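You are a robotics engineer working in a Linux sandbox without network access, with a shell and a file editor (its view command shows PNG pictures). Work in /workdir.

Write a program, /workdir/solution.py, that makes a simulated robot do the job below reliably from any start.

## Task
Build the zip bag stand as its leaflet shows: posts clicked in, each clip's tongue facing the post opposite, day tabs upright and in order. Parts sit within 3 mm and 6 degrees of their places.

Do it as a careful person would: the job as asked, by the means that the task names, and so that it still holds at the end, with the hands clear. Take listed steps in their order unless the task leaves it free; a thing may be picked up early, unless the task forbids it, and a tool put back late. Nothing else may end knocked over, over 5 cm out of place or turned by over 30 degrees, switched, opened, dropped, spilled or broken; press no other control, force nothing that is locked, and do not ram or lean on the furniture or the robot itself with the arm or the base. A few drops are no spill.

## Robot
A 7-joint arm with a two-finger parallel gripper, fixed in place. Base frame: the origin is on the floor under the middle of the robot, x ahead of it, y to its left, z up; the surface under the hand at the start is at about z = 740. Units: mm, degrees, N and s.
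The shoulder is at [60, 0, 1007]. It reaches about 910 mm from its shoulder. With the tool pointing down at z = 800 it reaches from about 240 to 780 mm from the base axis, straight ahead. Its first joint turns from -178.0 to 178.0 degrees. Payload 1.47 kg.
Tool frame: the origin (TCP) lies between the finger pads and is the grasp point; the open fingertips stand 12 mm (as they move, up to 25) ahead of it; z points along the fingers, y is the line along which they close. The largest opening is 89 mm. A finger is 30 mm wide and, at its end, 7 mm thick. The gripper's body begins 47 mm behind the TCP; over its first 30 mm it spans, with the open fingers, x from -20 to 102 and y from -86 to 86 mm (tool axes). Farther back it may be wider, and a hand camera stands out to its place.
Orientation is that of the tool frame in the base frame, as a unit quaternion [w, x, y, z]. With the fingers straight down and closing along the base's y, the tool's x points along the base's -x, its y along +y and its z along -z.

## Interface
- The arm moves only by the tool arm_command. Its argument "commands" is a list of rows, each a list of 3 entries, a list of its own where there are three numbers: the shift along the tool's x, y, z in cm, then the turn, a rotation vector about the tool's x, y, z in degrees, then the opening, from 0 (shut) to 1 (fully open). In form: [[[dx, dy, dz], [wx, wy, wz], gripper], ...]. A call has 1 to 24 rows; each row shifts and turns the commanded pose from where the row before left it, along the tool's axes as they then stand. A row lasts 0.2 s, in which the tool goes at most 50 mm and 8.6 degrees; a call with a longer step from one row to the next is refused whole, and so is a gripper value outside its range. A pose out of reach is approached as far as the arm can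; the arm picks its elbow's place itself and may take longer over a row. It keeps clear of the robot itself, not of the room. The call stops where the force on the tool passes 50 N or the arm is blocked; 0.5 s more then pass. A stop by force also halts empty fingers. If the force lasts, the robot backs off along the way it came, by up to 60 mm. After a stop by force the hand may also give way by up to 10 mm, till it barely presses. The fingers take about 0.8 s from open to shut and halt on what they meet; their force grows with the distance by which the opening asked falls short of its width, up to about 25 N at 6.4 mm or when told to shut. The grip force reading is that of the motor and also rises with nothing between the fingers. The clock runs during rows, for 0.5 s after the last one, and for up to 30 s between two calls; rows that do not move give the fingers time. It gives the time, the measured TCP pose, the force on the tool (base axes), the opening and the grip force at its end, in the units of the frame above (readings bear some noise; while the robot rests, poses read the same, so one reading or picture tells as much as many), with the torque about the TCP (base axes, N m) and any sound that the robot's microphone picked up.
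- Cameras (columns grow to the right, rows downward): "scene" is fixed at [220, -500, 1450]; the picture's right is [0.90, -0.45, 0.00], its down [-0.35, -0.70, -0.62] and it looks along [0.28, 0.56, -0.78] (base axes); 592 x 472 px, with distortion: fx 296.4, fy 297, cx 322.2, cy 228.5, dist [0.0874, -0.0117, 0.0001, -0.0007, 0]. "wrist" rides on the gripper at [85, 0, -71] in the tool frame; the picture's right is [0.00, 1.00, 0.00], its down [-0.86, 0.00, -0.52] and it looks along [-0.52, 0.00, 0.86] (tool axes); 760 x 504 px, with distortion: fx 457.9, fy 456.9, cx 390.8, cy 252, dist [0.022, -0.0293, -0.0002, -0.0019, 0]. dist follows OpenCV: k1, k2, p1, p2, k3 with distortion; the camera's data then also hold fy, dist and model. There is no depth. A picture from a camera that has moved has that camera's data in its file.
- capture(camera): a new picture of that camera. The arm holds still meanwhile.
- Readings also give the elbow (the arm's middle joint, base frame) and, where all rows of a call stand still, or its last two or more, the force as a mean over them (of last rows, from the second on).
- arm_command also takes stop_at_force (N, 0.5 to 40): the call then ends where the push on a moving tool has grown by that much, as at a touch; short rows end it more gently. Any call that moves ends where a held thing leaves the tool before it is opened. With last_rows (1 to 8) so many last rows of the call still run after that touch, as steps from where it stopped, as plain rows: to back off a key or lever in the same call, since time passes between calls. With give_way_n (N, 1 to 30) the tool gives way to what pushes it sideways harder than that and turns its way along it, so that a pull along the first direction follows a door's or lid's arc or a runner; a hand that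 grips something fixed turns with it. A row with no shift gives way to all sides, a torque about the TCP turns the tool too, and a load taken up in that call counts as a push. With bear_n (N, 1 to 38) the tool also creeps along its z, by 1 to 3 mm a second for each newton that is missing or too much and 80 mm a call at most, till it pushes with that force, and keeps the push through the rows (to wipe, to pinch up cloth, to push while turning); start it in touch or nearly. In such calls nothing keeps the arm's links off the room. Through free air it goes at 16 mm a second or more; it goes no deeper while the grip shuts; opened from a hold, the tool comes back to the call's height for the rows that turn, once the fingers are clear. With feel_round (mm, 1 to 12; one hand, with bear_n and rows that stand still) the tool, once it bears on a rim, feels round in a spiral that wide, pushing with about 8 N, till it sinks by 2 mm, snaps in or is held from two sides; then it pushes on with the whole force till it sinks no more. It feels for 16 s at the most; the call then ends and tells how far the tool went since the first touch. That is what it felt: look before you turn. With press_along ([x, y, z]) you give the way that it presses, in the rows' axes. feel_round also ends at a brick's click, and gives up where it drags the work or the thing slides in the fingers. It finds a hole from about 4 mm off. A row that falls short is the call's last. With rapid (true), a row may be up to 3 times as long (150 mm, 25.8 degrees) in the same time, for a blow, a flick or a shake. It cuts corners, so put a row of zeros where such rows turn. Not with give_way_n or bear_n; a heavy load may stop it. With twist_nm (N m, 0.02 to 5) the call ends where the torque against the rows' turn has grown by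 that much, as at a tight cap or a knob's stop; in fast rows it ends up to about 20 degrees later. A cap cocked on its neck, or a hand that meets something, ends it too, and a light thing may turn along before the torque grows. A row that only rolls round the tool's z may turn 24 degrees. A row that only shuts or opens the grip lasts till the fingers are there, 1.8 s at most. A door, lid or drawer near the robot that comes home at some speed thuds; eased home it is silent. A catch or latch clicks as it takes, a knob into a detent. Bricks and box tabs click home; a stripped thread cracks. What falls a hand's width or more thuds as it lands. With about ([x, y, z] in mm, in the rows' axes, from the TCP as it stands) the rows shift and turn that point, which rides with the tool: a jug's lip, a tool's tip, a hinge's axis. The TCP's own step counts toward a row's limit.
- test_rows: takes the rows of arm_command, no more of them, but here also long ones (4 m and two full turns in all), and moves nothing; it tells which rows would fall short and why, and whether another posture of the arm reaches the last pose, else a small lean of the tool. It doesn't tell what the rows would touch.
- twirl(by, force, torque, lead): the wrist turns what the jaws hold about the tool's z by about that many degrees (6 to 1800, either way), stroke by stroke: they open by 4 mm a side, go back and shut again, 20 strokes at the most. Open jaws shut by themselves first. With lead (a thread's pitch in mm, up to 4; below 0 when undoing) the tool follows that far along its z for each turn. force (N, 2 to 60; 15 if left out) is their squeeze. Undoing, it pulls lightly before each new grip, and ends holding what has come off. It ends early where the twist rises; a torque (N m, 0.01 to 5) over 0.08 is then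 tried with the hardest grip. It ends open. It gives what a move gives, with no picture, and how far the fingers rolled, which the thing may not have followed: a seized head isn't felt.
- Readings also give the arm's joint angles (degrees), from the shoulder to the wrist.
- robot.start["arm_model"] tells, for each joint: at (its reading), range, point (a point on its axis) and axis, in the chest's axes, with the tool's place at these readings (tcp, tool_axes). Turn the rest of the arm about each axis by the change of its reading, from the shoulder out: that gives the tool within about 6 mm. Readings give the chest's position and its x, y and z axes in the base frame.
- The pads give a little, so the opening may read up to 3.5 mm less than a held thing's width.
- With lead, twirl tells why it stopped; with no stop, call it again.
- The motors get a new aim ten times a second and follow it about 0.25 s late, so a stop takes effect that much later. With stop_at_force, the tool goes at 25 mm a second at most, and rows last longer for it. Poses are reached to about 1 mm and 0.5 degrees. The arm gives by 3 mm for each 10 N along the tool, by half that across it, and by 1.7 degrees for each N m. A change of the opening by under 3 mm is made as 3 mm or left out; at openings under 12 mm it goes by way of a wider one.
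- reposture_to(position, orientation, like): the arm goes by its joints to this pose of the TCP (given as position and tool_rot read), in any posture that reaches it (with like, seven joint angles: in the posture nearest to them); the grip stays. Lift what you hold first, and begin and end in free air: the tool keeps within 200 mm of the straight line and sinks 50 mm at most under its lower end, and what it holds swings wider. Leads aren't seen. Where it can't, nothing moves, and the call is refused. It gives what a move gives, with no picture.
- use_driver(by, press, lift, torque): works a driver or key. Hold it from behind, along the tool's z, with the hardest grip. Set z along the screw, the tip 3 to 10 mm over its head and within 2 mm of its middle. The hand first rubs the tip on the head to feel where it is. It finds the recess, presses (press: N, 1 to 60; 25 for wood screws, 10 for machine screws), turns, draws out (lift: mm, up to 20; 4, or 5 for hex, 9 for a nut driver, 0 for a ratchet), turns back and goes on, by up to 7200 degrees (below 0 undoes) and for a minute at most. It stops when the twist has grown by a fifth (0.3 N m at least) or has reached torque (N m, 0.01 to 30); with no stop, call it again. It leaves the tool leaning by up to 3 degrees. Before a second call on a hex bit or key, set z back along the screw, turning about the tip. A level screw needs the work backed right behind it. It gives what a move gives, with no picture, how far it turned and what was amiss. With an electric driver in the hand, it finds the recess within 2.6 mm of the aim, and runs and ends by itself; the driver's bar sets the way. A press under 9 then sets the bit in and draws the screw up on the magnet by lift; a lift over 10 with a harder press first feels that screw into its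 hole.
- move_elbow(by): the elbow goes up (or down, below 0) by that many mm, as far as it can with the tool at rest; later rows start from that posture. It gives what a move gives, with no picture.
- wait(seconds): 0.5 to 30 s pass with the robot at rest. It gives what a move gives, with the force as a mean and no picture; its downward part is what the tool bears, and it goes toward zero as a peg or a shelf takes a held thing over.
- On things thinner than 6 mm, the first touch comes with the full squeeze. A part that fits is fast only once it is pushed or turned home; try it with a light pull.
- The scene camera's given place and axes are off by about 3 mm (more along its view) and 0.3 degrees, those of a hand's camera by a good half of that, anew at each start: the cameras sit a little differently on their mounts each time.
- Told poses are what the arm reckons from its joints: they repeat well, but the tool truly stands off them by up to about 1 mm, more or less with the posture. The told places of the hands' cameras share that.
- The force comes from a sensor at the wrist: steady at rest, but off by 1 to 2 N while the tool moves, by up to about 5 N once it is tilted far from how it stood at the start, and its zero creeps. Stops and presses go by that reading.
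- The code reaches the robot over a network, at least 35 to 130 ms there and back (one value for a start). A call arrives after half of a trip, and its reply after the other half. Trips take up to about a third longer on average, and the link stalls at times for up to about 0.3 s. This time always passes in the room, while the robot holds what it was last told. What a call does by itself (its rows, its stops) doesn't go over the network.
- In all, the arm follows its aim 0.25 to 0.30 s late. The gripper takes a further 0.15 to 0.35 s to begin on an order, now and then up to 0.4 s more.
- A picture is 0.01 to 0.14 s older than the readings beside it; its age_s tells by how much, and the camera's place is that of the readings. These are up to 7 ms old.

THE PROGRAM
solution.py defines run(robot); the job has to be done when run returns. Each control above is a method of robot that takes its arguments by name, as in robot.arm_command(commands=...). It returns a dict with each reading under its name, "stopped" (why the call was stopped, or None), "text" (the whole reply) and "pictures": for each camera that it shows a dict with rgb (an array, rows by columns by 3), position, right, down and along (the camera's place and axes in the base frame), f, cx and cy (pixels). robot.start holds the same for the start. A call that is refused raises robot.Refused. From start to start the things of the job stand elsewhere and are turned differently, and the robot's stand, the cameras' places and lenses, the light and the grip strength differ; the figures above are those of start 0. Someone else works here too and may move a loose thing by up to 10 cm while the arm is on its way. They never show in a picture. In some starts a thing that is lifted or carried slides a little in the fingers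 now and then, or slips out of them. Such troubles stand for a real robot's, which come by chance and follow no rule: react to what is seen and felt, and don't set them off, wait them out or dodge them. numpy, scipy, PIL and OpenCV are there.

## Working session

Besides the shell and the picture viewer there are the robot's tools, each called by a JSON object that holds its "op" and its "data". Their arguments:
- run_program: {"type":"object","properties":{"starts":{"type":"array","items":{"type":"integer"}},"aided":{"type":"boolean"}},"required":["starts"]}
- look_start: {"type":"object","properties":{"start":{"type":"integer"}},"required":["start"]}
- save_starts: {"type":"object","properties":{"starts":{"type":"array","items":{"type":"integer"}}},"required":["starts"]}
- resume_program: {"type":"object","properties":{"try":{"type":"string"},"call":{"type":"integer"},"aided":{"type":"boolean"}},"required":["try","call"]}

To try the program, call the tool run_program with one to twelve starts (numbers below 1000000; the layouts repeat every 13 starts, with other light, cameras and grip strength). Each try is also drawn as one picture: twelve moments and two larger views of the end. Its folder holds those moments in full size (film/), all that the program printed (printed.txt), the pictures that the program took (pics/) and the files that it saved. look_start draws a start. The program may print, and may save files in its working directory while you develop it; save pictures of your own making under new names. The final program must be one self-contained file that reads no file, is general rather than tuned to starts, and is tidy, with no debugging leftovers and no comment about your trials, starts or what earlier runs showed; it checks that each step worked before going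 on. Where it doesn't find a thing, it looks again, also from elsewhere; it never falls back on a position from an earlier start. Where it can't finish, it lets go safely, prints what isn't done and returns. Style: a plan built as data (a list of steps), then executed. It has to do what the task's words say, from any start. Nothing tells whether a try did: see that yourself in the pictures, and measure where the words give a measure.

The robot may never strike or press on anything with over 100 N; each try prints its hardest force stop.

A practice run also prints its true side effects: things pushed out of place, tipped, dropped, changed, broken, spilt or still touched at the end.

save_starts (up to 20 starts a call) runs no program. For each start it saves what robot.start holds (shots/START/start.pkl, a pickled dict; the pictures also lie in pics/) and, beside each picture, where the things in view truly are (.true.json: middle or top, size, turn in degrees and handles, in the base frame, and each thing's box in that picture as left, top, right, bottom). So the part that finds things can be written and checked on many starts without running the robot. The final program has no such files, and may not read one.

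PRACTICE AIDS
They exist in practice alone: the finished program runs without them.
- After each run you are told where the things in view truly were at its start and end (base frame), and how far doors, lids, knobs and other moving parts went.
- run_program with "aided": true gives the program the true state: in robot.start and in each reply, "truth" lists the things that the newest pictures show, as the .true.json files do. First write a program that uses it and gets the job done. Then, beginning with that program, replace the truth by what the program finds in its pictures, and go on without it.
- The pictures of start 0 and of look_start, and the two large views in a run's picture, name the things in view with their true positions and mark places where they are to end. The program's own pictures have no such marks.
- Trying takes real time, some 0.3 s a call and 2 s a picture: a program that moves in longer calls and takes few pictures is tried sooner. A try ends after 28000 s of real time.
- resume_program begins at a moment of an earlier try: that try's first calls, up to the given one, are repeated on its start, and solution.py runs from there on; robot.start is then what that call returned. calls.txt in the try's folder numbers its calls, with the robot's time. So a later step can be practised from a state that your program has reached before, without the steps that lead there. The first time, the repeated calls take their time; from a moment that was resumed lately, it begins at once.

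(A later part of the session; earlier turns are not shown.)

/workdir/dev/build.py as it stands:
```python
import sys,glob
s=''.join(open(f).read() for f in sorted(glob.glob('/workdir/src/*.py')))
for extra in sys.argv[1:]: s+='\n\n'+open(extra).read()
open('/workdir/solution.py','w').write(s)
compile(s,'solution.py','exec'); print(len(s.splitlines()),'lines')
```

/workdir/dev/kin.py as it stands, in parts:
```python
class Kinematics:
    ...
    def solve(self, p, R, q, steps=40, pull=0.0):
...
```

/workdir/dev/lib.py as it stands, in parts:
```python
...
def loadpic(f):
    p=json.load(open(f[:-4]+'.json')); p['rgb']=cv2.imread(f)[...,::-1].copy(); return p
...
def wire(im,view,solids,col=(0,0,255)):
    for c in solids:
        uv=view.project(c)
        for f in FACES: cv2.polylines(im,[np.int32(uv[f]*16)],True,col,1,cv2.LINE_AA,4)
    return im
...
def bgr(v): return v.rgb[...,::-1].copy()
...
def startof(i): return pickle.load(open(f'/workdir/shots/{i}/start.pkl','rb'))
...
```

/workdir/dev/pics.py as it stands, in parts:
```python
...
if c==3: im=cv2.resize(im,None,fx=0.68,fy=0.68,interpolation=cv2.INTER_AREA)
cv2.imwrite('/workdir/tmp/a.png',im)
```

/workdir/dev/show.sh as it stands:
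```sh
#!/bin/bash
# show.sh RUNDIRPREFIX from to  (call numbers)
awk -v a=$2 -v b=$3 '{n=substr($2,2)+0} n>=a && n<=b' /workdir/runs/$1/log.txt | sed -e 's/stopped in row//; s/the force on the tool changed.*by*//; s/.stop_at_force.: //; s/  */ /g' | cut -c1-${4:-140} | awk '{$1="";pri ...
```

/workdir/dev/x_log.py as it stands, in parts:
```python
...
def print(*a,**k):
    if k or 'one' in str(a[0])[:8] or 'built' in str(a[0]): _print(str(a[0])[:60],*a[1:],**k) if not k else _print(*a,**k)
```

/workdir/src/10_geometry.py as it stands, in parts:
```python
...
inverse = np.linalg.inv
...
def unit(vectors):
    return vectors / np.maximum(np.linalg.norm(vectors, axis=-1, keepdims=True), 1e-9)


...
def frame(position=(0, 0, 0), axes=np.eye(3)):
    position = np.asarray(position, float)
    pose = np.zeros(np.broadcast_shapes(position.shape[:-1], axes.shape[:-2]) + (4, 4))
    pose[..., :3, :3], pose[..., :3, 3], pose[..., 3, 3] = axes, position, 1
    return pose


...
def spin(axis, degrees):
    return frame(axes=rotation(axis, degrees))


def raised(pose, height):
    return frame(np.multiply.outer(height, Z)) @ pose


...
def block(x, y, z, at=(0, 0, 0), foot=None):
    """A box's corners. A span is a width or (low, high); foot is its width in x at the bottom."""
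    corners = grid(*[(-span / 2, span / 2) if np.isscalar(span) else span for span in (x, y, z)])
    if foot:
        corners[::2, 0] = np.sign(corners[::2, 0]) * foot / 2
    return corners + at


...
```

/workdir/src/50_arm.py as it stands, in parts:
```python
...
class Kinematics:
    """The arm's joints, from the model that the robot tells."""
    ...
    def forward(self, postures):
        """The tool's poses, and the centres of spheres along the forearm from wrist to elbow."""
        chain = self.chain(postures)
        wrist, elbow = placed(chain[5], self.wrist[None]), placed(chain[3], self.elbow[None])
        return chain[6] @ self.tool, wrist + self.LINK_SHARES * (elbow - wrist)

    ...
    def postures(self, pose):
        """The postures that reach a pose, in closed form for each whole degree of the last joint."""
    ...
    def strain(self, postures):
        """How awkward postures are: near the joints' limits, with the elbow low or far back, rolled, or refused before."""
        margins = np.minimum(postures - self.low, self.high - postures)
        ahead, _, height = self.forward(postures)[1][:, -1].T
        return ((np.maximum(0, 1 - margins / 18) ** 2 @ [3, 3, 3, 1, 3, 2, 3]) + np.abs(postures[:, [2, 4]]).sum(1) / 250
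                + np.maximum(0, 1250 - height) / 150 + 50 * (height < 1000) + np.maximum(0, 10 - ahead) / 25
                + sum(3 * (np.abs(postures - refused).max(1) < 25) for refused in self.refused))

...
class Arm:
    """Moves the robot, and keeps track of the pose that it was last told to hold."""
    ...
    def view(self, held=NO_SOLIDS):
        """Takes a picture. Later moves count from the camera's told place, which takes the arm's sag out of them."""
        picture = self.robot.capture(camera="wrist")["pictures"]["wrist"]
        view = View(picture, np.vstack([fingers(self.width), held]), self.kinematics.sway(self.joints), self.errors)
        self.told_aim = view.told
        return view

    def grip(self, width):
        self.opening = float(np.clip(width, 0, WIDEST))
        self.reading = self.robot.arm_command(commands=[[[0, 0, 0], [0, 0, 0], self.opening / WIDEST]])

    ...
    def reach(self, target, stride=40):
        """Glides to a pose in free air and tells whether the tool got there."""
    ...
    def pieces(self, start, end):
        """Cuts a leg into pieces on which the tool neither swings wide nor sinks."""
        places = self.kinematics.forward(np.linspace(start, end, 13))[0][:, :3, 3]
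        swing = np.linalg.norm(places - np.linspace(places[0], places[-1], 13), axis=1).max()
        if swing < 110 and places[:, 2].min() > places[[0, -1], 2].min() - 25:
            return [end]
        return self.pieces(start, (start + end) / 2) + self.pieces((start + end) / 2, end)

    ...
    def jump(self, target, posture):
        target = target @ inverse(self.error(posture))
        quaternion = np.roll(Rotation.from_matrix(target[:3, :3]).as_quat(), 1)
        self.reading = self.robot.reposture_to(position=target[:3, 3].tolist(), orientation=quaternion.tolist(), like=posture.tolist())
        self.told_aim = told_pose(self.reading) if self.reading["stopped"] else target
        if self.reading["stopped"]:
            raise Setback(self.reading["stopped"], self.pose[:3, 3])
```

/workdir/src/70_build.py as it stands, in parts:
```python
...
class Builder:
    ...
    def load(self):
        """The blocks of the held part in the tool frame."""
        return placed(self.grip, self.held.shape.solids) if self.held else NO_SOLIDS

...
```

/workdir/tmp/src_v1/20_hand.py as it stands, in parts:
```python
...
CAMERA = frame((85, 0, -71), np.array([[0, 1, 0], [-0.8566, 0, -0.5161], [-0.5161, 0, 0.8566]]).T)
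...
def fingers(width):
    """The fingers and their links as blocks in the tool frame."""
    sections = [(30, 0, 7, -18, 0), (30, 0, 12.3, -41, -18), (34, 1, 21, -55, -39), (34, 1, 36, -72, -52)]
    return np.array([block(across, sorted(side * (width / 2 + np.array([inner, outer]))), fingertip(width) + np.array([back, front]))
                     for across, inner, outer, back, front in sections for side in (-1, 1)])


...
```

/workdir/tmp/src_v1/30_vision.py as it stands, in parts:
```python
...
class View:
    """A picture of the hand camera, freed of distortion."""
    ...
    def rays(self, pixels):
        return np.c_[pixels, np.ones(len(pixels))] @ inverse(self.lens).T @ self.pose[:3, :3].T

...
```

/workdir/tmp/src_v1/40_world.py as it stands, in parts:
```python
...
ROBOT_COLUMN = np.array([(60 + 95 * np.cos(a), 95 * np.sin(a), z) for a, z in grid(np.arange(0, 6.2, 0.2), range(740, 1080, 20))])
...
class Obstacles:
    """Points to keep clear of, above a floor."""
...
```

```bash
cd /workdir; cat > dev/t20.py <<'EOF'
from lib import *
R=[]
for run in sorted(glob.glob('/workdir/runs/014*')):
    if os.path.exists(run+'/rep.jsonl'): R+=[json.loads(l) for l in open(run+'/rep.jsonl')]
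K=Kinematics(startof(2))
np.set_printoptions(precision=0)
f=lambda a:' '.join('%4d'%round(x) for x in a)
for r in R:
    if 'q' in r:
        q0,q=np.array(r['q0']),np.array(r['q']); T,L=K.forward(q); d=np.abs(np.array(r['q1'])-q).max()
        if r['res']!='ok' or d>25: print(r['res'][:2],f(q0),'|',f(q),'| d%3d'%np.abs(q-q0).max(),'tcp',f(T[:3,3]),'elb',f(L[-1]),'elb0',f(K.forward(q0)[1][-1]),'' if r['res']!='ok' else '-> %d'%d)
q=np.array([r['q1'] for r in R if r['res']=='ok']); print(q.min(0),q.max(0))
EOF
python3 dev/t20.py | sort | head -150
```

```text
[-169.  -94. -164.   10. -173.  -95. -170.] [167.  90. 166. 172. 168. 169. 170.]
ok   34   34  -73   63   18   67   86 |   46   79 -138   48   35  145  -83 | d169 tcp  467   59 1176 elb  279  179 1099 elb0  235   56 1241 -> 85
ok   40   26 -106   91    4   62  -75 |   39   63 -110   99  -11   75  -75 | d 36 tcp  330 -373 1231 elb  287  120 1158 elb0  181   35 1277 -> 44
ok   67   45  -91   95   16  106   57 |  -30   96 -166   93  125  161   46 | d109 tcp  378 -377 1116 elb  311 -159 1026 elb0  188  170 1215 -> 89
ok   72   50  -98  100   32   98  123 |   66   77 -152   91  109  139   77 | d 77 tcp  501  243 1233 elb  195  242 1116 elb0  178  190 1203 -> 62
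ok   76   32 -147   88   17  107   44 |   24   98 -162  113   49  157  142 | d 98 tcp  333  -66 1106 elb  337  107 1018 elb0  115  107 1279 -> 25
ok   86   31  -78   68   39   99   69 |   99   61 -116   62   32  107   -1 | d 69 tcp  455  316 1223 elb   70  249 1169 elb0  121  155 1253 -> 37
ok   86   55 -134   51   49  129  -20 |   16  100 -160  102   72  155  -26 | d 69 tcp  416 -132 1093 elb  350   65 1006 elb0  115  215 1205 -> 44
ok  -16   38  -84   86   58  106  -85 |   -8   60 -103   37    9  100  -41 | d 49 tcp  392 -470 1294 elb  298  -87 1163 elb0  224 -102 1233 -> 31
ok  -32  -23  -23  129   31   55 -152 |  -50  -51   -7  125   40   59 -167 | d 28 tcp  315 -230 1335 elb  -71  146 1231 elb0  -10   19 1296 -> 168
ok  -39   35   99   91  -10   83  -88 |  -97   80  147  118  -28  117   93 | d180 tcp  292  -27 1147 elb   53 -281 1103 elb0  217  -60 1252 -> 32
ok  -50   59  148   42 -115  142  -38 |  -50   61  138   88 -123  132  -31 | d 45 tcp  578 -105 1315 elb  239 -162 1181 elb0  227 -157 1197 -> 46
ok  -57    1   35   63   25  104   40 |  -83    3   55   34   10   98   39 | d 29 tcp  448 -178 1508 elb  109  -41 1298 elb0  111  -23 1299 -> 28
ok  -75  -21   59   79    4  123  131 |  -66  -50   50  102  -13   88  142 | d 34 tcp  404  -34 1280 elb   14  200 1223 elb0   83   90 1290 -> 49
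ok  -79  -48   38  129   31   91  130 |  -94  -65   45  103   33   88  164 | d 33 tcp  464  -52 1237 elb  113  246 1165 elb0   56  191 1235 -> 182
ok  -90  -34   96  100  -38   86 -104 |  -10   73  137  118 -118  169  169 | d272 tcp  414  166 1193 elb  331  -14 1128 elb0  112  169 1246 -> 106
ok  -93  -70   79   82   33   97   23 |  -94  -92   49   90   22   96   39 | d 30 tcp  466  120 1225 elb  119  291 1030 elb0  125  270 1115 -> 50
ok  109  -29 -102   76 -167  -84 -157 |  132   60 -148  108 -109  -83   71 | d228 tcp  284  324 1243 elb  -72  190 1194 elb0  158 -128 1258 -> 143
ok  118  -26  -88  122  -36  139  -95 |  112  -86  -44   64  -20  130  120 | d215 tcp  422 -129 1207 elb  201 -256 1064 elb0  168  -88 1270 -> 83
ok  133  -83  -51   76 -117  120  138 |  102  -81  -16   92 -130  166   81 | d 57 tcp  289 -383 1222 elb  131 -272 1104 elb0  286 -181 1075 -> 84
ok  149  -70  -16   93  -52  160 -111 |  140 -101   -3   73  -92  134  -63 | d 48 tcp  585 -118 1146 elb  291 -187 1001 elb0  289 -119 1155 -> 74
ok  150  -43  -78   79   10  102   22 |  116  -92  -50   93   13  127   55 | d 49 tcp  290  -31 1236 elb  225 -246 1031 elb0  251  -50 1229 -> 60
ok -103  -87   75  109   39   80  -29 |  -85  -77   53   86   56   64   -8 | d 22 tcp  585  290 1289 elb   76  280 1106 elb0  174  273 1037 -> 38
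ok -110   28  150   88  -13   66   42 | -128   56  144  102  -28   46   53 | d 28 tcp  458 -150 1460 elb  -52 -191 1206 elb0   52 -100 1287 -> 129
ok -111   -9   24   51   51   83 -126 |  -97  -46   56   71   24   99 -170 | d 44 tcp  506   23 1320 elb  125  183 1232 elb0   79  -11 1304 -> 33
re   79   76 -142  106   53  130  -42 |  169   78 -135  152   51   67 -105 | d 89 tcp  299  246 1038 elb -207   90 1105 elb0  143  263 1119 
re  -23  -36   24  142    8   42  102 |  -22  -49   18  154  -19   44  -88 | d189 tcp  412  -85 1059 elb -108   84 1238 elb0  -55   72 1272 
re  -23  -36   24  142    8   42  102 |  -30  -47   -8  137   12   30   94 | d 31 tcp  392 -255 1263 elb  -98   82 1246 elb0  -55   72 1272 
re  -31   12  -36  112   30  117  -76 |   -5   51   99   51  -47  158  -15 | d135 tcp  409  168 1163 elb  287   31 1197 elb0  133  -80 1284 
re  -47  -20   21   87 -124  -49   38 |  -23  -51   44  122 -147  -58   33 | d 35 tcp  295  256 1094 elb -113  111 1222 elb0   36   53 1299 
re  -60  -16   56  131 -156    2  -13 |  -43  -36   74  133 -162   -1  -27 | d 20 tcp  493  239  986 elb  -23  147 1252 elb0   72   67 1297 
re  -66   -3   49  126 -140  -52   26 |  -32  -41   52  104 -102  -34   77 | d 51 tcp  356  471 1281 elb  -59  123 1250 elb0  103    0 1301 
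re  -70  -38   18  106 -141  -70  102 |  -66  -44   21  125 -142  -51   68 | d 33 tcp  392 -104 1161 elb   10  162 1252 elb0   25  140 1268 
re  -71  -63   55   95   35  112  -32 |  -71  -59   41  103   60  106  -14 | d 25 tcp  431  206 1209 elb   17  229 1192 elb0   21  247 1168 
re  -72  -10  102   63  -21  131  -63 |  -42  -49   85   87  -10   54  -34 | d 76 tcp  364  535 1225 elb  -65  185 1204 elb0   90   74 1294 
re  -74  -37   15  106 -142  -69  105 |  -59  -50   41  108 -143  -87  107 | d 26 tcp  319  153 1152 elb  -14  187 1226 elb0   36  133 1272 
re  -79  -86   42   99   80  140  -90 |  -59  -91   35  135   68   79  -90 | d 60 tcp  413  165 1192 elb  -65  268 1045 elb0   40  291 1068 
re  -82  -63   83   67   62  126  131 |  -48  -44   85  108   47   87    8 | d122 tcp  295  415  969 elb  -34  183 1223 elb0   77  262 1147 
re  -85  -26   15   50   48   82   64 |  -80  -54    3   79   57  113   82 | d 31 tcp  285   63 1469 elb   26  204 1221 elb0   66   86 1292 
re  108   29 -117  136 -131  -15 -129 |  125   63 -132   98 -153  -75   50 | d179 tcp  336  210 1189 elb  -48  223 1172 elb0   67  129 1275 
re  116   27  -96   50   -8  142  -14 |   98   62 -106   67  -32  138   -4 | d 34 tcp  283  180 1305 elb   76  255 1159 elb0   52  138 1271 
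re  125   34  -84  103  -25   86   45 |  131   39  -88   98  -24   86   41 | d  6 tcp  414  302 1130 elb  -23  174 1234 elb0    7  166 1248 
re  140  -64  -76   73   -4  100  -81 |  127  -92   -8   85 -132  170  157 | d237 tcp  424 -304 1133 elb  243 -231 1051 elb0  291 -125 1147 
re  145   34 -153  128 -143  -49  -82 |  169   33 -148  123 -164  -41  -71 | d 23 tcp  391  192 1097 elb  -53   50 1278 elb0  -30   91 1276 
re  167   -8 -100   87  -20   82  159 |  169   71 -140  170   46   48  -67 | d225 tcp  350  104  959 elb -192   84 1141 elb0  122   39 1295 
re -116  -37  124   26    4  106   48 |  -91  -64  120   16  -17  109   54 | d 27 tcp  372  546 1174 elb  110  275 1110 elb0  187  161 1223 
```

View /workdir/runs/014_start2/film.png

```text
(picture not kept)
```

```bash
cd /workdir; cat > dev/t21.py <<'EOF'
from lib import *
import re
R=[]
for run in sorted(glob.glob('/workdir/runs/014*')):
    if os.path.exists(run+'/rep.jsonl'): R+=[json.loads(l) for l in open(run+'/rep.jsonl')]
K=Kinematics(startof(2))
im=np.full((700,1400,3),255,np.uint8)
def put(p,c,r):
    cv2.circle(im,(int(350-p[1]),int(400-p[0])),r,c,-1); cv2.circle(im,(int(1050-p[1]),int(1500-p[2])),r,c,-1)
for k in range(-300,400,100):
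    cv2.line(im,(0,400-k),(700,400-k),(220,220,220)); cv2.line(im,(350-k,0),(350-k,700),(220,220,220)); cv2.putText(im,str(k),(0,400-k),0,0.4,(0,0,0))
for r in R:
    if 'q' in r:
        q=np.array(r['q']); d=np.abs(np.array(r['q1'])-q).max(); e=K.forward(q)[1][-1]
        if r['res']!='ok': put(e,(0,0,255),4)
        else:
            put(K.forward(np.array(r['q1']))[1][-1],(0,160,0),2)
            if d>25: put(e,(255,0,255),4)
for run in sorted(glob.glob('/workdir/runs/013*')):
    for l in open(run+'/log.txt'):
        m=re.search(r'refused reposture_to \[(.*)\]',l)
        if m: put(K.forward(np.array(m.group(1).split(),float))[1][-1],(255,0,0),2)
cv2.imwrite('/workdir/tmp/a.png',im)
EOF
python3 dev/t21.py; dev/show.sh 013_start9 360 400 200; dev/show.sh 013_start8 180 210 200
```

```text
 c360 glide -> short [0. 0.3 0.7] F[ 0.1 0.2 -0.5] w28.9 {12}
 c360 lay_down
 c361 glide -> short [-0.1 0.4 0.7] F[ 0.2 0. -0.5] w28.9 {8}
 c366 glide -> short [ 0.8 -0. 0.5] F[ 0.3 0.1 -0.1] w28.9 {4}
 c367 glide -> short [ 0.2 -0.2 -3.2] F[0.2 0.3 0.1] w28.9 {3} STOP 6:
 c367 release
 c369 grip -> 39.2: 39.1 F[0.4 0.1 0. ]
 c370 glide -> short [ 0. -0.3 -0.2] F[ 0.4 0.1 -0.2] w39.1 {8}
 c372 glide -> short [ 0.1 -0.9 0.2] F[ 0.1 0.2 -0.1] w39.1 {8}
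 c372 recognise -> pic 92 clip sup 0.86 d[1.02, 0.66, -0.3] r[-0.1, 0.0, -0.6]
 c372 rescan [[195.0, -165.0], [525.0, 165.0]]
 c373 grip -> 0.0: 0.0 F[0.3 0.3 0. ]
 c378 reposture_to None the arm was blocked; the commanded pose is now the measured one
 c378 !! rescan SETBACK the arm was blocked; the commanded pose is now the measured one
 c378 recover
 c380 glide -> short [0.1 0.1 0.6] F[ 3.2 0.3 -1.5] w0.0 {12}
 c380 rescan [[196.0, 72.0], [526.0, 402.0]]
 c381 reposture_to None the arm was blocked (forearm on the robot's body); the commanded pose is now the measured one
 c381 !! rescan SETBACK the arm was blocked (forearm on the robot's body); the commanded pose is now the measured one
 c381 recover
 c383 glide -> short [-0.1 0.1 -0.4] F[ 3.2 0.1 -1.4] w0.0 {12}
 c383 rescan [[196.0, 72.0], [526.0, 402.0]]
 c384 reposture_to None the arm was blocked (forearm on the robot's body); the commanded pose is now the measured one
 c384 !! rescan SETBACK the arm was blocked (forearm on the robot's body); the commanded pose is now the measured one
 c384 recover
 c386 glide -> short [-0.4 0.2 0.6] F[ 3.3 0.2 -1.4] w0.0 {12}
 c386 rescan [[196.0, 72.0], [526.0, 402.0]]
 c387 reposture_to None the arm was blocked (forearm on the robot's body); the commanded pose is now the measured one
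 c387 !! rescan SETBACK the arm was blocked (forearm on the robot's body); the commanded pose is now the measured one
 c387 recover
 c389 glide -> short [-0.1 0.2 0.3] F[ 3.3 0.3 -1.4] w0.0 {12}
 c389 rescan [[196.0, 72.0], [526.0, 402.0]]
 c390 reposture_to None the arm was blocked (forearm on the robot's body); the commanded pose is now the measured one
 c390 !! rescan SETBACK the arm was blocked (forearm on the robot's body); the commanded pose is now the measured one
 c390 recover
 c392 glide -> short [0.3 0.2 0.2] F[ 3.5 0.1 -1.5] w0.0 {12}
 c392 rescan [[196.0, 72.0], [526.0, 402.0]]
 c393 reposture_to None the arm was blocked (arm near the robot's body); the commanded pose is now the measured one
 c393 !! rescan SETBACK the arm was blocked (arm near the robot's body); the commanded pose is now the measured one
 c393 recover
 c395 glide -> short [-0.1 -0.3 0.2] F[ 3.2 0.1 -1.5] w0.0 {12}
 c395 rescan [[195.0, 72.0], [525.0, 402.0]]
 c396 reposture_to None the arm was blocked (arm near the robot's body); the commanded pose is now the measured one
 c396 !! rescan SETBACK the arm was blocked (arm near the robot's body); the commanded pose is now the measured one
 c396 recover
 c398 glide -> short [0.1 0.3 0.1] F[ 3.3 0.3 -1.4] w0.0 {12}
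 c398 rescan [[195.0, 72.0], [525.0, 402.0]]
 c399 reposture_to None the arm was blocked (forearm on the robot's body); the commanded pose is now the measured one
 c399 !! rescan SETBACK the arm was blocked (forearm on the robot's body); the commanded pose is now the measured one
 c399 recover
 c181 glide -> short [ 0.9 0.4 -0.6] F[ 0.2 -0.1 -0.7] w32.0 {8}
 c181 is_seated -> back right post True sup 0.92 d[1.21, -0.17, 0.11] r[-0.1, 0.4, 0.1]
 c181 do ======== front left post cpu 39 rss 343
 c181 choose -> direct at [424. 99. 755.] cost 5.2 tilt 48/45 open 26/12
 c181 pick
 c182 grip -> 26.0: 26.1 F[ 0.3 0.1 -0.6]
 c187 refused reposture_to [-113. 57. 89. 168. -142. 24. 76.] it found no way there; nothing moved
 c190 recognise -> pic 63 post sup 0.82 d[0.01, -0.25, -0.02] r[0.0, -0.0, -0.1]
 c192 glide -> short [ 2. 0.5 -0.1] F[-0.2 0.3 -0.6] w26.1 {4}
 c193 glide -> short [ 2.2 0.5 -0.3] F[-0.1 0.2 -0.6] w26.1 {4}
 c194 grip -> 0.0: 11.9 F[-0.1 0.1 -0.6]
 c194 lift
 c195 glide -> short [ 1.8 0.6 -0.5] F[ 0.1 -0.2 -0.9] w11.9 {10}
 c196 measure_grip -> pic 64 sup 0.90 d[0.18, 0.38, 2.2] r[-0.0, -0.6, 0.1]
 c196 seat
 c196 line_up
 c198 refused reposture_to [-58. 16. 51. 111. -97. 21. 21.] it found no way there; nothing moved
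 c199 refused reposture_to [-63. 12. 55. 113. -76. 16. 5.] it found no way there; nothing moved
 c200 refused reposture_to [-61. -2. 49. 124. -71. 6. 7.] it found no way there; nothing moved
 c201 refused reposture_to [-53. 15. 47. 107. -96. 24. 17.] it found no way there; nothing moved
 c202 refused reposture_to [-54. 6. 51. 118. -95. 25. 21.] it found no way there; nothing moved
 c203 refused reposture_to [-48. 12. 42. 117. -96. 20. 22.] it found no way there; nothing moved
 c204 refused reposture_to [-86. 19. 87. 108. -71. 29. -7.] it found no way there; nothing moved
 c206 refused reposture_to [-18. -18. 10. 134. -40. 13. -21.] it found no way there; nothing moved
 c207 refused reposture_to [ 14. 11. 3. 104. -43. 84. -61.] it found no way there; nothing moved
 c208 refused reposture_to [ 40. 11. -26. 105. -38. 81. -64.] it found no way there; nothing moved
 c208 !! line_up SETBACK the arm finds no way there
 c208 recover
 c210 glide -> short [ 0.3 0.5 -0.2] F[ 0.1 -0.1 -0.9] w11.9 {12}
 c210 do ======== front left post cpu 41 rss 343
 c210 seat
 c210 line_up
```

View /workdir/tmp/a.png

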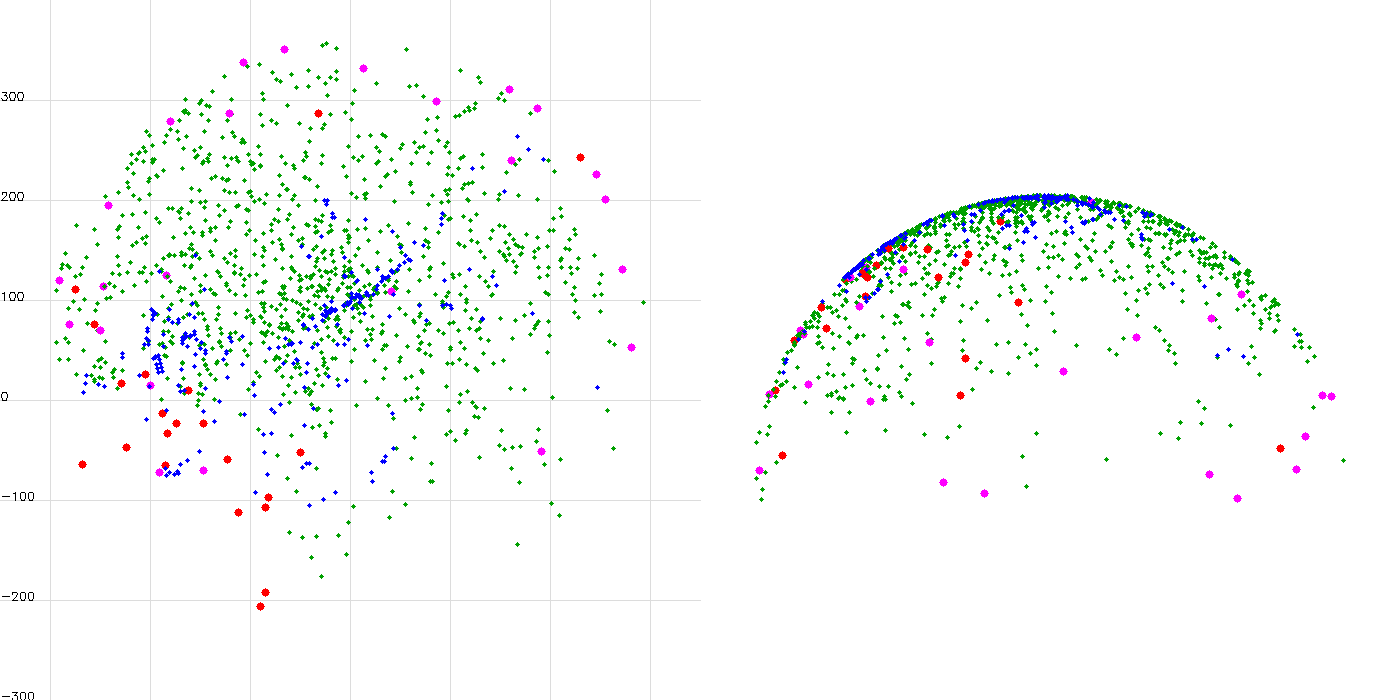

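```bash
cd /workdir; cat > dev/x_mast.py <<'EOF'
def run(robot):
    arm=Arm(robot); K=arm.kinematics; K.low[5]=-60;K.high[5]=170
    arm.grip(0); arm.reach(raised(arm.aim,120)); ob=Obstacles(ROBOT_COLUMN,0)
    for eye,target in (((420,330,1200),(-100,150,1000)),((520,120,1200),(-100,150,1150)),((330,400,1250),(-100,100,1400))):
        eye,target=np.array(eye,float),np.array(target,float)
        along=unit(target-eye)
        for roll in (0,180,90,-90):
            right=unit(np.cross(along,Z))
            pose=frame(eye,np.array([right,np.cross(along,right),along]).T)@spin(Z,roll)@inverse(CAMERA)
            Q=K.postures(pose)
            if not len(Q): continue
            e=K.forward(Q)[1][:,-1]; Q=Q[(e[:,1]<0)&(e[:,2]>1100)]
            if not len(Q): continue
            q=Q[np.argmin(K.strain(Q))]
            try:
                for p in arm.pieces(arm.joints,q): arm.jump(K.forward(p)[0],p)
                arm.view(); break
            except robot.Refused as e: print('refused')
EOF
python3 dev/build.py dev/x_mast.py; python3 - <<'EOF'
import pickle,glob
for i in range(13):
    s=pickle.load(open(f'/workdir/shots/{i}/start.pkl','rb')); print(i,s['pictures']['scene']['position'],s['chest position'],s['chest axes'][0],s['joint angles'],s['position'])
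EOF
```

```text
1638 lines
0 [ 220. -500. 1450.] [-0.1, -0.0, 1007.0] [1.0, 0.0004, 0.0] [91.9, -43.7, -62.1, 120.5, -37.9, 85.0, -137.9] [458.3, 64.0, 1019.7]
1 [ 400.  500. 1450.] [0.1, 0.1, 1007.0] [1.0, 0.0004, 0.0] [72.9, -22.6, -42.3, 129.8, -16.2, 68.1, -141.0] [412.6, 165.1, 987.0]
2 [ 400. -500. 1450.] [-0.1, 0.0, 1007.0] [1.0, 0.0004, 0.0] [78.9, -49.7, -56.1, 126.6, -39.4, 87.5, -143.1] [429.0, 4.8, 1016.6]
3 [ 400. -650. 1290.] [-0.0, -0.2, 1006.9] [1.0, 0.0004, 0.0] [-95.1, -51.4, 64.0, 122.0, 44.7, 87.6, 134.4] [460.5, -51.9, 1002.9]
4 [ 400. -500. 1450.] [-0.1, 0.0, 1007.0] [1.0, 0.0004, 0.0] [95.6, -40.1, -63.1, 122.9, -35.6, 80.2, -133.9] [449.5, 109.8, 1003.5]
5 [  50. -650. 1450.] [-0.1, -0.0, 1006.9] [1.0, 0.0004, 0.0] [92.5, -34.5, -63.1, 117.2, -30.8, 81.5, -140.9] [467.5, 93.6, 1030.0]
6 [ 400. -500. 1450.] [0.1, -0.3, 1006.9] [1.0, 0.0, 0.0] [26.1, 2.2, 10.0, 111.6, -0.5, 66.2, -143.7] [452.0, 284.2, 983.8]
7 [ 220.  650. 1459.] [0.1, -0.1, 1006.8] [1.0, 0.0004, 0.0] [-55.9, -8.8, 29.7, 113.1, 4.5, 74.6, 152.2] [462.5, -178.3, 1040.2]
8 [ 400.  650. 1290.] [-0.0, -0.2, 1007.1] [1.0, 0.0004, 0.0] [81.2, -43.5, -54.2, 118.6, -34.0, 90.3, -144.3] [439.3, 25.9, 1060.0]
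9 [ 400.  500. 1290.] [0.0, -0.2, 1006.9] [1.0, 0.0004, 0.0] [88.9, -45.1, -64.6, 124.0, -40.3, 82.1, -140.5] [460.6, 38.9, 992.0]
10 [ 400.  650. 1450.] [0.1, -0.0, 1007.0] [1.0, 0.0004, 0.0] [-34.9, 0.5, -3.7, 108.0, 0.1, 71.5, 141.8] [436.1, -299.2, 1017.4]
11 [ 400. -500. 1450.] [0.0, -0.0, 1007.1] [1.0, 0.0004, 0.0] [-90.8, -51.6, 45.9, 122.2, 34.5, 97.7, 127.2] [380.2, -91.6, 1079.1]
12 [ 220.  500. 1290.] [-0.0, 0.0, 1007.0] [1.0, 0.0004, 0.0] [-27.9, 0.9, -1.1, 109.9, 0.0, 69.3, 151.0] [480.5, -233.1, 1003.8]
```

{"op": "run_program", "data": {"starts": [2,9,8,7], "aided": true}}

```text
start 2: the program ran to its end; ended at 10 s after 9 calls; force stops 0; side effects: none; picture: runs/015_start2/film.png
truly, at the start (base frame, mm): grey rail middle [720.0, -252.0, 747.0], turned -85.0 degrees; grey rail middle [775.0, -250.0, 747.0], turned -90.0 degrees; green bag clip middle [517.0, -569.0, 753.0], turned 101.0 degrees; green bag clip middle [517.0, -510.0, 753.0], turned 69.0 degrees; green bag clip middle [609.0, -581.0, 753.0], turned -68.0 degrees; green bag clip middle [589.0, -503.0, 753.0], turned -90.0 degrees; green bag clip middle [465.0, -449.0, 753.0], turned 99.0 degrees; green bag clip middle [378.0, -547.0, 753.0], turned 83.0 degrees; yellow day tab middle [735.0, -5.0, 769.0], turned -90.0 degrees; red day tab middle [773.0, -5.0, 769.0], turned -90.0 degrees; blue day tab middle [697.0, -5.0, 769.0], turned -90.0 degrees; white post middle [636.0, 89.0, 749.0], turned 49.0 degrees; white post middle [376.0, -20.0, 749.0], turned -130.0 degrees; white post middle [842.0, 32.0, 749.0], turned -17.0 degrees; white post middle [376.0, -230.0, 749.0], turned -129.0 degrees; white post middle [713.0, 65.0, 749.0], turned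 -126.0 degrees
truly, at the end (base frame, mm): grey rail middle [720.0, -252.0, 747.0], turned -85.0 degrees; grey rail middle [775.0, -250.0, 747.0], turned -90.0 degrees; green bag clip middle [517.0, -569.0, 753.0], turned 101.0 degrees; green bag clip middle [517.0, -510.0, 753.0], turned 69.0 degrees; green bag clip middle [609.0, -581.0, 753.0], turned -68.0 degrees; green bag clip middle [589.0, -503.0, 753.0], turned -90.0 degrees; green bag clip middle [465.0, -449.0, 753.0], turned 99.0 degrees; green bag clip middle [378.0, -547.0, 753.0], turned 83.0 degrees; yellow day tab middle [735.0, -5.0, 769.0], turned -90.0 degrees; red day tab middle [773.0, -5.0, 769.0], turned -90.0 degrees; blue day tab middle [697.0, -5.0, 769.0], turned -90.0 degrees; white post middle [636.0, 89.0, 749.0], turned 49.0 degrees; white post middle [376.0, -20.0, 749.0], turned -130.0 degrees; white post middle [842.0, 32.0, 749.0], turned -17.0 degrees; white post middle [376.0, -230.0, 749.0], turned -129.0 degrees; white post middle [713.0, 65.0, 749.0], turned -126.0 degrees
refused

start 9: the program ran to its end; ended at 10 s after 9 calls; force stops 0; side effects: none; picture: runs/015_start9/film.png
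truly, at the start (base frame, mm): grey rail middle [720.0, -150.0, 747.0], turned -90.0 degrees; grey rail middle [788.0, -123.0, 747.0], turned -90.0 degrees; green bag clip middle [426.0, -319.0, 753.0], turned -23.0 degrees; green bag clip middle [417.0, -244.0, 753.0], turned 165.0 degrees; green bag clip middle [609.0, -418.0, 753.0], turned 96.0 degrees; green bag clip middle [692.0, -473.0, 753.0], turned 113.0 degrees; green bag clip middle [774.0, -389.0, 753.0], turned 164.0 degrees; green bag clip middle [451.0, -482.0, 753.0], turned -85.0 degrees; yellow day tab middle [735.0, 95.0, 769.0], turned -90.0 degrees; red day tab middle [773.0, 95.0, 769.0], turned -90.0 degrees; blue day tab middle [697.0, 95.0, 769.0], turned -90.0 degrees; white post middle [387.0, 44.0, 749.0], turned 7.0 degrees; white post middle [424.0, 86.0, 749.0], turned -9.0 degrees; white post middle [407.0, -151.0, 749.0], turned 118.0 degrees; white post middle [654.0, 177.0, 751.0], turned -155.0 degrees; white post middle [527.0, 183.0, 750.0], turned -105.0 degrees
truly, at the end (base frame, mm): grey rail middle [720.0, -150.0, 747.0], turned -90.0 degrees; grey rail middle [788.0, -123.0, 747.0], turned -90.0 degrees; green bag clip middle [426.0, -319.0, 753.0], turned -23.0 degrees; green bag clip middle [417.0, -244.0, 753.0], turned 165.0 degrees; green bag clip middle [609.0, -418.0, 753.0], turned 96.0 degrees; green bag clip middle [451.0, -482.0, 753.0], turned -85.0 degrees; yellow day tab middle [735.0, 95.0, 769.0], turned -90.0 degrees; red day tab middle [773.0, 95.0, 769.0], turned -90.0 degrees; blue day tab middle [697.0, 95.0, 769.0], turned -90.0 degrees; white post middle [387.0, 44.0, 749.0], turned 7.0 degrees; white post middle [424.0, 86.0, 749.0],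 turned -9.0 degrees; white post middle [407.0, -151.0, 749.0], turned 118.0 degrees; white post middle [654.0, 177.0, 751.0], turned -155.0 degrees; white post middle [527.0, 183.0, 750.0], turned -105.0 degrees; white post middle [701.0, 16.0, 750.0], turned 165.0 degrees
refused

start 8: the program ran to its end; ended at 12 s after 11 calls; force stops 0; side effects: none; picture: runs/015_start8/film.png
truly, at the start (base frame, mm): grey rail middle [721.0, -131.0, 747.0], turned -87.0 degrees; grey rail middle [773.0, -122.0, 747.0], turned -90.0 degrees; green bag clip middle [376.0, -119.0, 753.0], turned 16.0 degrees; green bag clip middle [450.0, -254.0, 753.0], turned 116.0 degrees; green bag clip middle [400.0, -434.0, 753.0], turned 55.0 degrees; green bag clip middle [550.0, -411.0, 753.0], turned 166.0 degrees; green bag clip middle [470.0, -489.0, 753.0], turned -142.0 degrees; green bag clip middle [686.0, -368.0, 753.0], turned 29.0 degrees; yellow day tab middle [742.0, 87.0, 769.0], turned -90.0 degrees; red day tab middle [780.0, 87.0, 769.0], turned -90.0 degrees; blue day tab middle [704.0, 87.0, 769.0], turned -90.0 degrees; white post middle [732.0, 162.0, 749.0], turned -149.0 degrees; white post middle [667.0, 182.0, 749.0], turned 39.0 degrees; white post middle [600.0, 202.0, 750.0], turned 51.0 degrees; white post middle [451.0, -143.0, 749.0], turned 163.0 degrees; white post middle [329.0, -1.0, 749.0], turned 31.0 degrees
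truly, at the end (base frame, mm): grey rail middle [721.0, -131.0, 747.0], turned -87.0 degrees; grey rail middle [773.0, -122.0, 747.0], turned -90.0 degrees; green bag clip middle [376.0, -119.0, 753.0], turned 16.0 degrees; green bag clip middle [450.0, -254.0, 753.0], turned 116.0 degrees; green bag clip middle [400.0, -434.0, 753.0], turned 55.0 degrees; green bag clip middle [550.0, -411.0, 753.0], turned 166.0 degrees; green bag clip middle [470.0, -489.0, 753.0], turned -142.0 degrees; green bag clip middle [686.0, -368.0, 753.0], turned 29.0 degrees; yellow day tab middle [742.0, 87.0, 769.0], turned -90.0 degrees; red day tab middle [780.0, 87.0, 769.0], turned -90.0 degrees; blue day tab middle [704.0, 87.0, 769.0], turned -90.0 degrees; white post middle [732.0, 162.0, 749.0], turned -149.0 degrees; white post middle [667.0, 182.0, 749.0], turned 39.0 degrees; white post middle [600.0, 202.0, 750.0], turned 51.0 degrees; white post middle [451.0, -143.0, 749.0], turned 163.0 degrees; white post middle [329.0, -1.0, 749.0], turned 31.0 degrees
refused

start 7: the program ran to its end; ended at 13 s after 10 calls; force stops 0; side effects: none; picture: runs/015_start7/film.png
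truly, at the start (base frame, mm): grey rail middle [715.0, -77.0, 747.0], turned -89.0 degrees; grey rail middle [770.0, -38.0, 747.0], turned -92.0 degrees; green bag clip middle [366.0, -98.0, 753.0], turned 116.0 degrees; green bag clip middle [439.0, -132.0, 753.0], turned 65.0 degrees; green bag clip middle [606.0, -326.0, 753.0], turned 52.0 degrees; green bag clip middle [456.0, -364.0, 753.0], turned -18.0 degrees; green bag clip middle [674.0, -367.0, 753.0], turned 68.0 degrees; green bag clip middle [730.0, -254.0, 753.0], turned -5.0 degrees; yellow day tab middle [735.0, 195.0, 769.0], turned -90.0 degrees; red day tab middle [773.0, 195.0, 769.0], turned -90.0 degrees; blue day tab middle [697.0, 195.0, 769.0], turned -90.0 degrees; white post middle [412.0, 226.0, 749.0], turned -3.0 degrees; white post middle [400.0, 67.0, 749.0], turned -99.0 degrees; white post middle [719.0, 285.0, 749.0], turned -95.0 degrees; white post middle [565.0, 292.0, 749.0], turned -110.0 degrees; white post middle [703.0, 117.0, 805.0], turned 63.0 degrees
truly, at the end (base frame, mm): grey rail middle [715.0, -77.0, 747.0], turned -89.0 degrees; grey rail middle [770.0, -38.0, 747.0], turned -92.0 degrees; green bag clip middle [366.0, -98.0, 753.0], turned 116.0 degrees; green bag clip middle [439.0, -132.0, 753.0], turned 65.0 degrees; yellow day tab middle [735.0, 195.0, 769.0], turned -90.0 degrees; red day tab middle [773.0, 195.0, 769.0], turned -90.0 degrees; blue day tab middle [697.0, 195.0, 769.0], turned -90.0 degrees; white post middle [412.0, 226.0, 749.0], turned -3.0 degrees; white post middle [400.0, 67.0, 749.0], turned -99.0 degrees; white post middle [719.0, 285.0, 749.0], turned -95.0 degrees; white post middle [565.0, 292.0, 749.0], turned -110.0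 degrees; white post middle [703.0, 117.0, 805.0], turned 63.0 degrees; white post middle [782.0, 129.0, 749.0], turned -49.0 degrees
refused
```

```bash
cd /workdir; python3 - <<'EOF'
import cv2,glob,numpy as np
rows=[]
for s in (2,9,8,7):
    F=sorted(glob.glob(f'runs/015_start{s}/pics/*_wrist.png'))[1:]
    ims=[cv2.resize(cv2.imread(f),None,fx=.6,fy=.6,interpolation=cv2.INTER_AREA) for f in F]; ims+=[ims[0]*0]*(3-len(ims)); rows.append(np.hstack(ims))
cv2.imwrite('tmp/a.png',np.vstack(rows))
EOF
```

```text
(no output)
```

View /workdir/tmp/a.png

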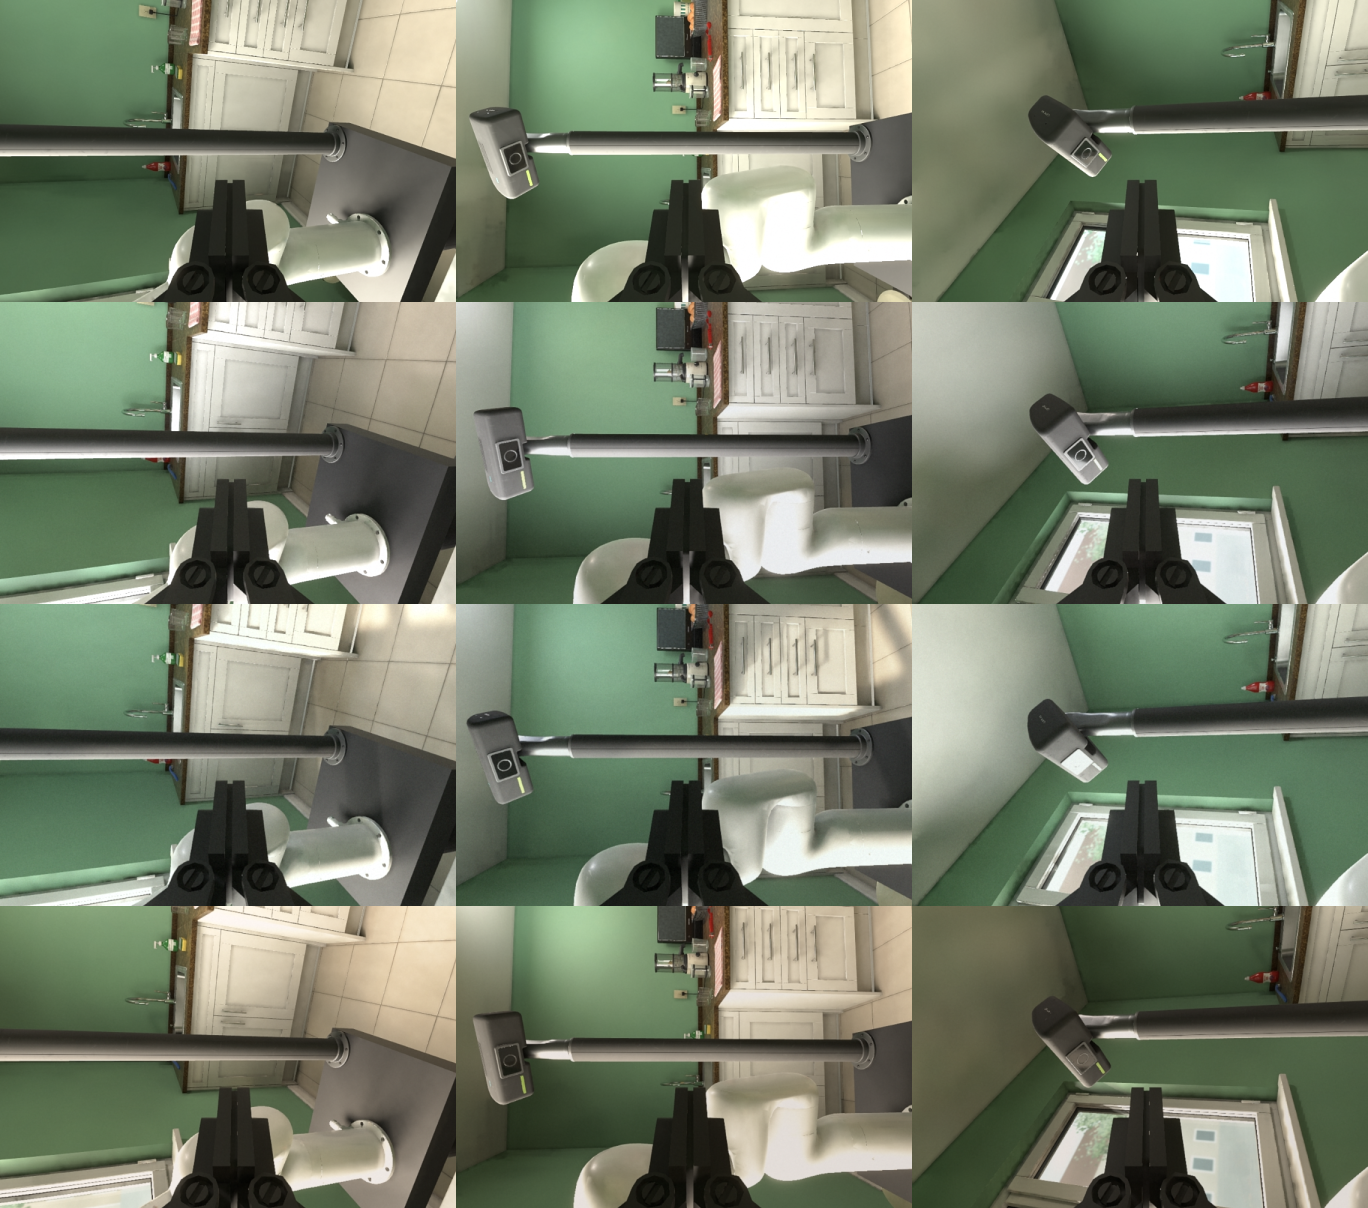

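```bash
cd /workdir; cat > dev/t22.py <<'EOF'
from lib import *
V=[View(loadpic(f),fingers(0),np.zeros((6,7)),np.zeros(13)) for f in sorted(glob.glob('/workdir/runs/015_start9/pics/*_wrist.png'))[1:]]
def tri(obs):
    A=np.zeros((3,3));b=np.zeros(3)
    for k,u in obs:
        d=unit(V[k].rays(np.array([u])/0.6)[0]); P=np.eye(3)-np.outer(d,d); A+=P; b+=P@V[k].eye
    return np.linalg.solve(A,b)
print('foot',tri([(0,(336,141)),(1,(862-456,142))]))
print('neck',tri([(1,(570-456,143)),(2,(1135-912,121))]))
print('lens',tri([(1,(511-456,154)),(2,(1080-912,148))]))
ims=[]
for v in V:
    im=bgr(v); wire(im,v,[block(44,44,(740,1400),(-100,170,0))]); wire(im,v,[block(130,130,(1410,1490),(-100,170,0))],(255,0,0)); ims.append(im)
cv2.imwrite('/workdir/tmp/a.png',np.vstack(ims))
EOF
python3 dev/t22.py
```

```text
foot [-102.95  171.53  735.68]
neck [-100.11  165.26 1412.4 ]
lens [ -50.37  139.23 1509.96]
```

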